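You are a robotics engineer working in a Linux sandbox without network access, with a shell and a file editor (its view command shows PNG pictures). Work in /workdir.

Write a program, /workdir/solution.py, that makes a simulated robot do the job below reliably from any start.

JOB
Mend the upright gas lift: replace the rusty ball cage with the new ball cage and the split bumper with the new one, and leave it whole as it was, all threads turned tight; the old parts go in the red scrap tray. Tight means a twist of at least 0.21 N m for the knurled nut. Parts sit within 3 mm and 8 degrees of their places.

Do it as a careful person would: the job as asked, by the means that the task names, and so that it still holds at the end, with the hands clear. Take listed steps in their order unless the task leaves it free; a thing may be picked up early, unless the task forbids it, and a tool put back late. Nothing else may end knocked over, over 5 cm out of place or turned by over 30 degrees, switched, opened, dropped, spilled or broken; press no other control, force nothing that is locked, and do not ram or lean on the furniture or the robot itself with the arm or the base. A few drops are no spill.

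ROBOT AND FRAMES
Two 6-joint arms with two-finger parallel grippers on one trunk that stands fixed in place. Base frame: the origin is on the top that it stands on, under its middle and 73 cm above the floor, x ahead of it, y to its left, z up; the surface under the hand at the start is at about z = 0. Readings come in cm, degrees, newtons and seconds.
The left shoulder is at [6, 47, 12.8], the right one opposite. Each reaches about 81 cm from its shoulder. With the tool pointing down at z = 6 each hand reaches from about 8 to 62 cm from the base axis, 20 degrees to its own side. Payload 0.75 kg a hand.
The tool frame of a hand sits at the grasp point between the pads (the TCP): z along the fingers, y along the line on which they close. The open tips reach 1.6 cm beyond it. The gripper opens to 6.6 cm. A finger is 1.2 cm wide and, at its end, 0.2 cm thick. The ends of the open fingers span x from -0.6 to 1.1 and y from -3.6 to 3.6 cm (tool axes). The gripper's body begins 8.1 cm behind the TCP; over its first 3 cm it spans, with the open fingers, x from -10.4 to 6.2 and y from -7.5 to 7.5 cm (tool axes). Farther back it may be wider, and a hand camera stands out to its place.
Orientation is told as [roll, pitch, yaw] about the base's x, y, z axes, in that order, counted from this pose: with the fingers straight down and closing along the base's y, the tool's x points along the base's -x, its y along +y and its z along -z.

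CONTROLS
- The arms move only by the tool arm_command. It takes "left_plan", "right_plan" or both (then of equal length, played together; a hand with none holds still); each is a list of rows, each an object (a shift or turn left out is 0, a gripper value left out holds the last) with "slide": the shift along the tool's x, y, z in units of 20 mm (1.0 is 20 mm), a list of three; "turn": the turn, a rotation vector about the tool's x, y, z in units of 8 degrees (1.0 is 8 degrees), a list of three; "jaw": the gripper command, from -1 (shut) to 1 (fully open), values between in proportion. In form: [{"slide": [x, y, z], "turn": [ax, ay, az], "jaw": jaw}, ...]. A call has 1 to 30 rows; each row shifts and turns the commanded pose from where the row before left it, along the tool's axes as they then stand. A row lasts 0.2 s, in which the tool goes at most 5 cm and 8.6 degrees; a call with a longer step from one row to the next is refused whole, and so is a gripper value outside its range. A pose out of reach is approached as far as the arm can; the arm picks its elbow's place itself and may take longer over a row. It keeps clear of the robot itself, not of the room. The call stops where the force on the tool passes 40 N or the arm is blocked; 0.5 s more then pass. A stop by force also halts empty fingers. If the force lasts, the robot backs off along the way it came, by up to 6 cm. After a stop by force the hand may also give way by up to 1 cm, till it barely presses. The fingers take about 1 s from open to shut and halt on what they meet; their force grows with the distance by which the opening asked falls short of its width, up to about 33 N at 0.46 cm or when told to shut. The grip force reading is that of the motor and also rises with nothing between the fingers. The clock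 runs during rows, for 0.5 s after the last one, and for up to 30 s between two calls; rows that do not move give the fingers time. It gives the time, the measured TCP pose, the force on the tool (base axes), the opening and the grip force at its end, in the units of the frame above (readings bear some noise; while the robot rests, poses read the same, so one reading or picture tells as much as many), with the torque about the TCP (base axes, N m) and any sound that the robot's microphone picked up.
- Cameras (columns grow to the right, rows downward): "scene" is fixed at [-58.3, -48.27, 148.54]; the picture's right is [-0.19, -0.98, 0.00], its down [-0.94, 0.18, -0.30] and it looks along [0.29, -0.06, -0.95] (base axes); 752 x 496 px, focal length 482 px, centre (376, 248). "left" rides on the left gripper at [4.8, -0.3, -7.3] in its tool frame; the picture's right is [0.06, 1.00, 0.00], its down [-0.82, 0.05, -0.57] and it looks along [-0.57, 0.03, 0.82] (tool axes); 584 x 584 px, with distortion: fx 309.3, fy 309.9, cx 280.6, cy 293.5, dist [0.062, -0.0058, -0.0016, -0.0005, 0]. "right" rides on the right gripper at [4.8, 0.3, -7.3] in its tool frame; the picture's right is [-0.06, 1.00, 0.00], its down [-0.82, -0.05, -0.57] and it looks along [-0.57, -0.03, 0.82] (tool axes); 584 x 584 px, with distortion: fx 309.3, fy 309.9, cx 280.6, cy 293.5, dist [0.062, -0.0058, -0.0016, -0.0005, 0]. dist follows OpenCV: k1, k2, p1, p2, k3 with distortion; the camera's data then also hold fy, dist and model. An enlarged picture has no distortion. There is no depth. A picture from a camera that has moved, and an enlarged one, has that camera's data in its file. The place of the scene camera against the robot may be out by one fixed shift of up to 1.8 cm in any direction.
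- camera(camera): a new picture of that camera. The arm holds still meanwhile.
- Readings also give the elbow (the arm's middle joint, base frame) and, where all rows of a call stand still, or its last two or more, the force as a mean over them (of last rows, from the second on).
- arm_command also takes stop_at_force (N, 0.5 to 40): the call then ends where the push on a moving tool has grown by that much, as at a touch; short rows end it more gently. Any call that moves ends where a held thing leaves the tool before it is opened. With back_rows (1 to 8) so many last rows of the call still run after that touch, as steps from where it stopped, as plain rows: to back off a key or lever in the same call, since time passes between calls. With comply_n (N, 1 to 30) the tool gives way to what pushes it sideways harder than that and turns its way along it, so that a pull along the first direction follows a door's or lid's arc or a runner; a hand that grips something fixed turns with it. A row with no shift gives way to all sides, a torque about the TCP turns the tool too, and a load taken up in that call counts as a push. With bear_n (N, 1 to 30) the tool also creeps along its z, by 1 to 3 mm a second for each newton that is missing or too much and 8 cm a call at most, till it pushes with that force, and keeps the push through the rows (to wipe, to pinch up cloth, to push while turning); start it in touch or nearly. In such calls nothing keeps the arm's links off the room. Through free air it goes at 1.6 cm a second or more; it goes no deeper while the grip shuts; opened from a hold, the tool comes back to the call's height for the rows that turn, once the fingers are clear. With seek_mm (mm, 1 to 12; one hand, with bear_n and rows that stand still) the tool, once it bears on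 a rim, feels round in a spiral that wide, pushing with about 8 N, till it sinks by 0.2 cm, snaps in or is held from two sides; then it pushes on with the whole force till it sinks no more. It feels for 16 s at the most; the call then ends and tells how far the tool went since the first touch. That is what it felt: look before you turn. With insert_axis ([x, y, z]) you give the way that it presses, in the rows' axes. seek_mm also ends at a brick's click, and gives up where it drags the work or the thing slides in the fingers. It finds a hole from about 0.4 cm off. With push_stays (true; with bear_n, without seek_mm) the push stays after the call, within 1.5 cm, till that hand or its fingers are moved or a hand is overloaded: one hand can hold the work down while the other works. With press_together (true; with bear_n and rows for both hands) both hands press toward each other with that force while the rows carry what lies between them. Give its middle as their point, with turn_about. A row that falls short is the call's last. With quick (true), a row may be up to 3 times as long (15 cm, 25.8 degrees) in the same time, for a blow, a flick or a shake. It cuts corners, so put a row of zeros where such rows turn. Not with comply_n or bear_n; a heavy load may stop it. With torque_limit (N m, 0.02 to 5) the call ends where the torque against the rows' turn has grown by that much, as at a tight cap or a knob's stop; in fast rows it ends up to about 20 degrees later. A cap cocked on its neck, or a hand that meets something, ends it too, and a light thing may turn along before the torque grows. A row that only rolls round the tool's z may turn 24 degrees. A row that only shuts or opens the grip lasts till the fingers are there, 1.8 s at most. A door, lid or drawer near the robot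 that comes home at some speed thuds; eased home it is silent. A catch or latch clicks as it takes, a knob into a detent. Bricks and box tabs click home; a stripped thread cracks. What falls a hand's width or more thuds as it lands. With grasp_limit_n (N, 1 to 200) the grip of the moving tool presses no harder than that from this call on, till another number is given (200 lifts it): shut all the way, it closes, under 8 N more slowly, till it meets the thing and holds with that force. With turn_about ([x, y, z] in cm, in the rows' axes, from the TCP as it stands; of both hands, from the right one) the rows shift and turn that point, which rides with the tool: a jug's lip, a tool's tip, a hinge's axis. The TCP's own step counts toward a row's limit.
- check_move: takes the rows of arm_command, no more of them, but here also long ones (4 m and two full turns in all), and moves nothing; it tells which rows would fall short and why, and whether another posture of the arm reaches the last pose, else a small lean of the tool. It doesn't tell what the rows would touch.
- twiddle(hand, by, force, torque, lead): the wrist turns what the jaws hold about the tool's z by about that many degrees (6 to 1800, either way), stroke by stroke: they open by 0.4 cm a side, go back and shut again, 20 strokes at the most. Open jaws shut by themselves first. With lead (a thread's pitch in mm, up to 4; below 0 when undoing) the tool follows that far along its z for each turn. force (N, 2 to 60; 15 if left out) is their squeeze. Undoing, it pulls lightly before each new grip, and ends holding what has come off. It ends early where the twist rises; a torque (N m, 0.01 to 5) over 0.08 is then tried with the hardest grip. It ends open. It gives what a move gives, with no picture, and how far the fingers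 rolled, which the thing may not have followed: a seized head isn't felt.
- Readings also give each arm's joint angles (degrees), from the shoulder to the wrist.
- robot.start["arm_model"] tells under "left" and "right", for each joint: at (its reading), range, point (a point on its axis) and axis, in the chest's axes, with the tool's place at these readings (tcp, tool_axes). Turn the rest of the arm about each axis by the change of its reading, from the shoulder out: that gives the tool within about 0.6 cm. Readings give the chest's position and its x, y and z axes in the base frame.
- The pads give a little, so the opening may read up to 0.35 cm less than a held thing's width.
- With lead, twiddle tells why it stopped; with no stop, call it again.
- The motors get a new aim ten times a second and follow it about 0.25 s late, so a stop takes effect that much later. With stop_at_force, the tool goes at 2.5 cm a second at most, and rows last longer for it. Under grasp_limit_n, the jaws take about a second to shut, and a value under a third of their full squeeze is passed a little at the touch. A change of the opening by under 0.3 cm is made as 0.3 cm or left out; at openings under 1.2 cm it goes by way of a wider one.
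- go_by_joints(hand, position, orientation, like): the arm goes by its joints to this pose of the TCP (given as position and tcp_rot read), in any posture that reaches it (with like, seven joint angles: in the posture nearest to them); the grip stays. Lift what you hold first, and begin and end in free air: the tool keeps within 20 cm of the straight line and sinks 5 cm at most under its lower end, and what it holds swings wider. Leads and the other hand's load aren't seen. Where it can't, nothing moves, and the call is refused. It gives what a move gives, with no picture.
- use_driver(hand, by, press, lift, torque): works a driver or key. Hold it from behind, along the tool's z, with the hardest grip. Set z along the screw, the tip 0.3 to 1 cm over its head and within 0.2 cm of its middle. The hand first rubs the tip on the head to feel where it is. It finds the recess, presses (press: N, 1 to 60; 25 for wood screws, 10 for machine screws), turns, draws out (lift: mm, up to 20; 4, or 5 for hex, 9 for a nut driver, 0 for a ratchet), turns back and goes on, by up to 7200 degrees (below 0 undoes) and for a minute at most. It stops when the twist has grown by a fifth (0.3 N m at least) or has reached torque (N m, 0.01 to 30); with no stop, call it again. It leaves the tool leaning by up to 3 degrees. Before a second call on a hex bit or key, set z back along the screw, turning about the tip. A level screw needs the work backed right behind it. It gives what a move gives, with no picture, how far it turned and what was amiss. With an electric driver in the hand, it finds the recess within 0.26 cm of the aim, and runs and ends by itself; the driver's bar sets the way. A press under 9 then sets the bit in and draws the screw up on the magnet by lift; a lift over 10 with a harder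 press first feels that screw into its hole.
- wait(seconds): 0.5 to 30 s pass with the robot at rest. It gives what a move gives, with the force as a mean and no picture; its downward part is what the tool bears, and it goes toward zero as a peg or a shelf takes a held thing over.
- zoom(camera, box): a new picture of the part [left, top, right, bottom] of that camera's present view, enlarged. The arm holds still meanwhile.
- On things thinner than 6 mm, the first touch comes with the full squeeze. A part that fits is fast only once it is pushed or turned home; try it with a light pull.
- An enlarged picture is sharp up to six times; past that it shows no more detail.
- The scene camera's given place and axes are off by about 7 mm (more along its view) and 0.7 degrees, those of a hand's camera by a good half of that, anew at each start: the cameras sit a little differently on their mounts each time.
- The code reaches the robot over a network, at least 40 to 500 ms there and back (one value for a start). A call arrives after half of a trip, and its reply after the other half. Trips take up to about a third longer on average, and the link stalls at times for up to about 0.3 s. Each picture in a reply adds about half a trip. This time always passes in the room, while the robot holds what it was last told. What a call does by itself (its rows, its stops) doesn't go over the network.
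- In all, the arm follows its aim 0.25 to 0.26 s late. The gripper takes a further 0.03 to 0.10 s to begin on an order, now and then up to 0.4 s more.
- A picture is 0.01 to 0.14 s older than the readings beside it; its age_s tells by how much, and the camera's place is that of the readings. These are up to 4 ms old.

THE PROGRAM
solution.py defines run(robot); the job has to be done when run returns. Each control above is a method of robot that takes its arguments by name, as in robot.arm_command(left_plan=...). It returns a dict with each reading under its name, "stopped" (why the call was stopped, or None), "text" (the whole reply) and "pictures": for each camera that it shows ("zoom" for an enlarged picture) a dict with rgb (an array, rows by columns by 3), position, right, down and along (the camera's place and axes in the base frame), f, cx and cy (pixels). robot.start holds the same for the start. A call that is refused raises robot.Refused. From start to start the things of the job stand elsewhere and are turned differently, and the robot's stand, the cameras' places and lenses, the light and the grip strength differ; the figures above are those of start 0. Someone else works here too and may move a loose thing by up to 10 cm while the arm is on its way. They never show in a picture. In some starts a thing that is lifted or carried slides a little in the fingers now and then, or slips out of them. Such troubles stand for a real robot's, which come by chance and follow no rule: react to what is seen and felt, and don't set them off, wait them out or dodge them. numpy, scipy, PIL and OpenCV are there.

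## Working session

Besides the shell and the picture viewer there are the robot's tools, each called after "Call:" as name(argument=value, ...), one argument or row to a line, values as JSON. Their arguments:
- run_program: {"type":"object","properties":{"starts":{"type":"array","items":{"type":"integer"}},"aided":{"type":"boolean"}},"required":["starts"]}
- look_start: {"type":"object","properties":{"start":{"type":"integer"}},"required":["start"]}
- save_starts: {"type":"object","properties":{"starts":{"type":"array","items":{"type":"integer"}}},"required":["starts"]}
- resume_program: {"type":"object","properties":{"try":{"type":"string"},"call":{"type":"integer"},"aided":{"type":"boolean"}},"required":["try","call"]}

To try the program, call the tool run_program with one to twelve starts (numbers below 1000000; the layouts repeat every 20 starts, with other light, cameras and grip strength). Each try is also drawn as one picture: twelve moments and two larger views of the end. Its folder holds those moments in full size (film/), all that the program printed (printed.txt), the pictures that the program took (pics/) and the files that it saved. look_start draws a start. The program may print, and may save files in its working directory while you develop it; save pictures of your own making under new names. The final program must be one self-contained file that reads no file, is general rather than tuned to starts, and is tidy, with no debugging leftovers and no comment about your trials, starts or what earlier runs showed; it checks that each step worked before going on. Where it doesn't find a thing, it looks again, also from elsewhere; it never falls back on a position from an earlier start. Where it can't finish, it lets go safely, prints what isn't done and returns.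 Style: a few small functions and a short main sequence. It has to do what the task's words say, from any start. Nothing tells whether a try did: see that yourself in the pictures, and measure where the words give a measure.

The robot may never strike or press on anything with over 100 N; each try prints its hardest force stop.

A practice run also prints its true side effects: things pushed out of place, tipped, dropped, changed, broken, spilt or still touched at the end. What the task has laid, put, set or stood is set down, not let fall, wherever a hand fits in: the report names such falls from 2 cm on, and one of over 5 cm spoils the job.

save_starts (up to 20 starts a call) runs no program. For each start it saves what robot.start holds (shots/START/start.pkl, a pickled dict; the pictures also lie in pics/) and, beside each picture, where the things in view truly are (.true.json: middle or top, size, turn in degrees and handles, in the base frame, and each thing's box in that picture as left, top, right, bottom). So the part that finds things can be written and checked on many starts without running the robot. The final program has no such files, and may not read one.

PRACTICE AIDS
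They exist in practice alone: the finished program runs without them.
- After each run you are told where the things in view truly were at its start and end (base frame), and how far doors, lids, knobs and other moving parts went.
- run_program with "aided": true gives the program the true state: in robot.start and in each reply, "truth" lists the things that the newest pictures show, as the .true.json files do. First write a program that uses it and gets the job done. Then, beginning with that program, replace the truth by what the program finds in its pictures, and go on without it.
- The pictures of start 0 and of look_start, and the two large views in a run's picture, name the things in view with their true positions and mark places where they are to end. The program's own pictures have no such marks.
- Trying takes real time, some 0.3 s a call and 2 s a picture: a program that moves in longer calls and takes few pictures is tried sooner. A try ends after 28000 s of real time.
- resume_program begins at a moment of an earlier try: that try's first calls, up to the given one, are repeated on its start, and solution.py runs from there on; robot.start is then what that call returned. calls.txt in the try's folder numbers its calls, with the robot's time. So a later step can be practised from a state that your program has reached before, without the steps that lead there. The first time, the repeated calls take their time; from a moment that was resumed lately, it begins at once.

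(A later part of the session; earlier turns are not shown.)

View /tmp/extra2.png

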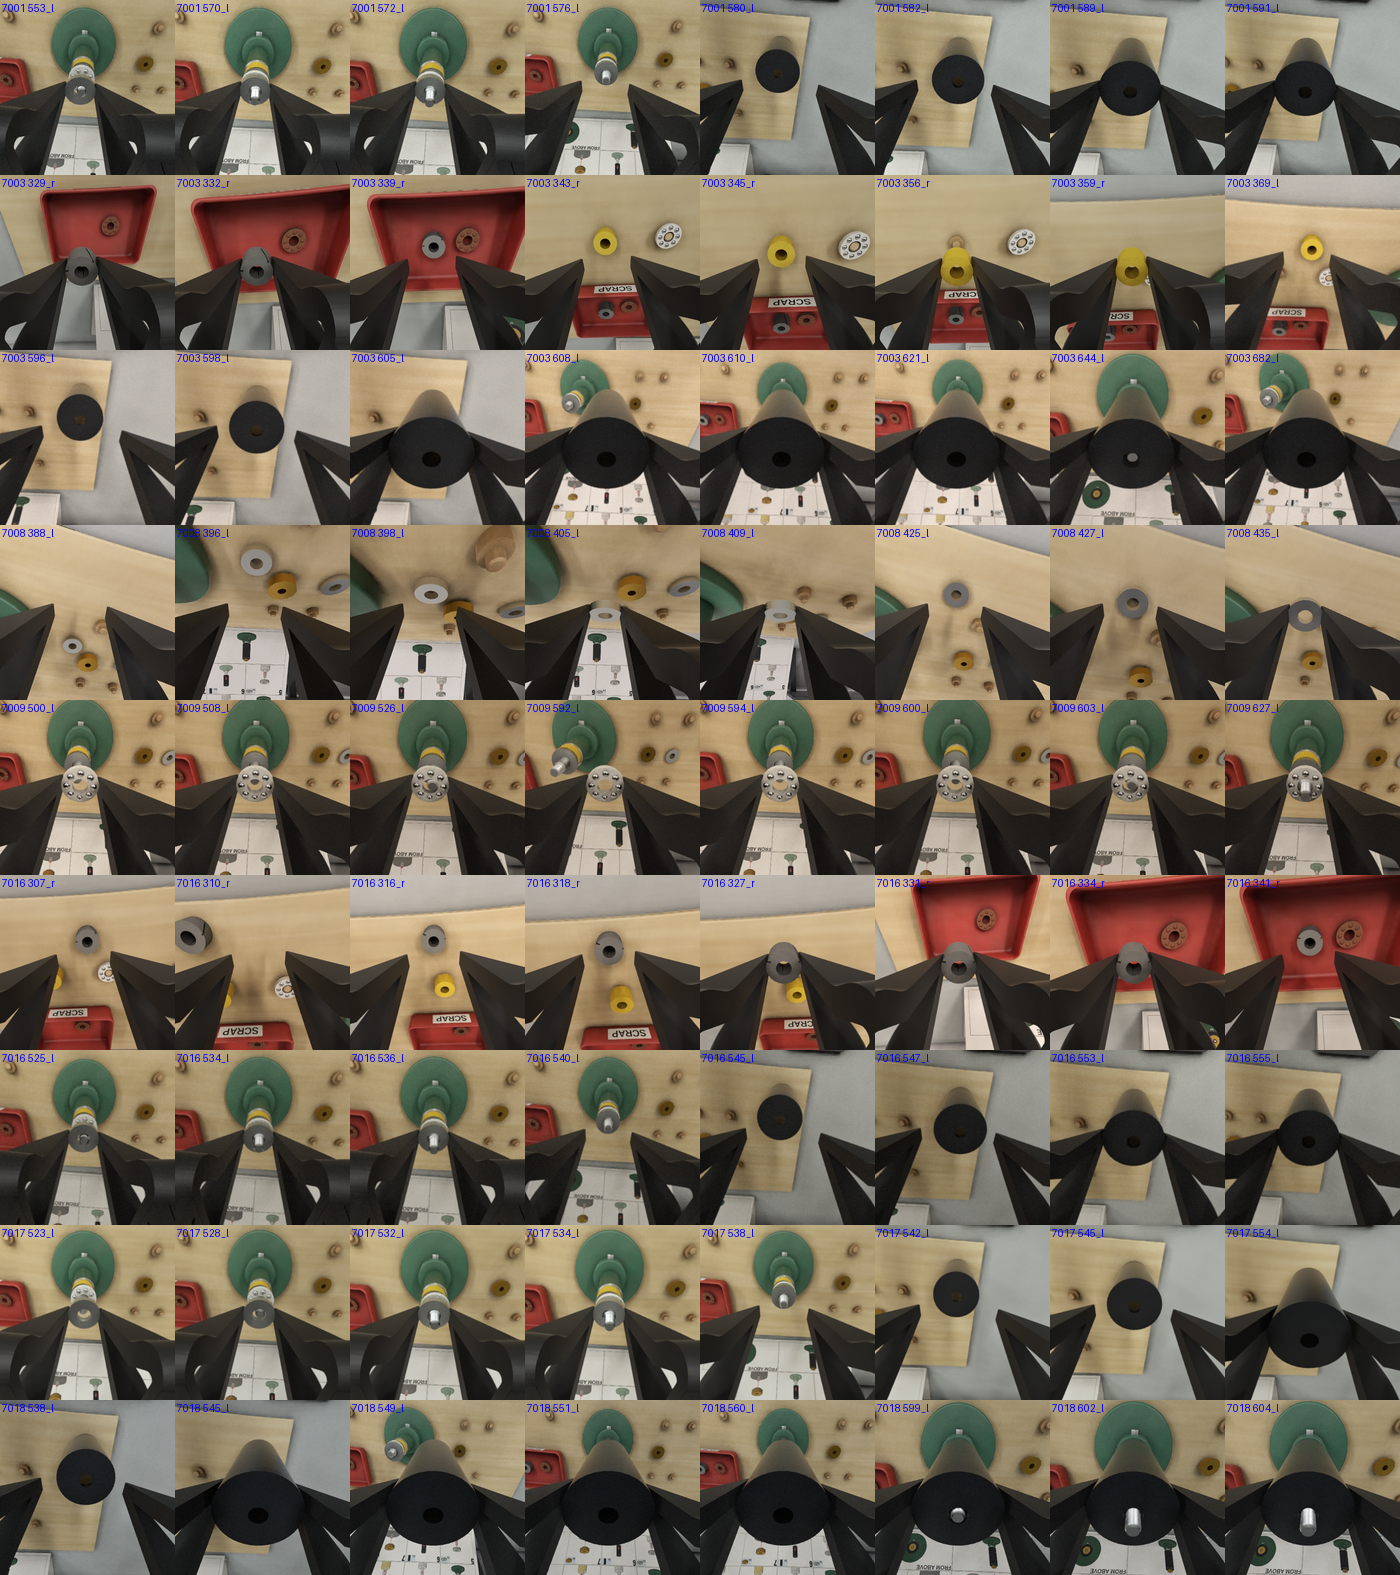

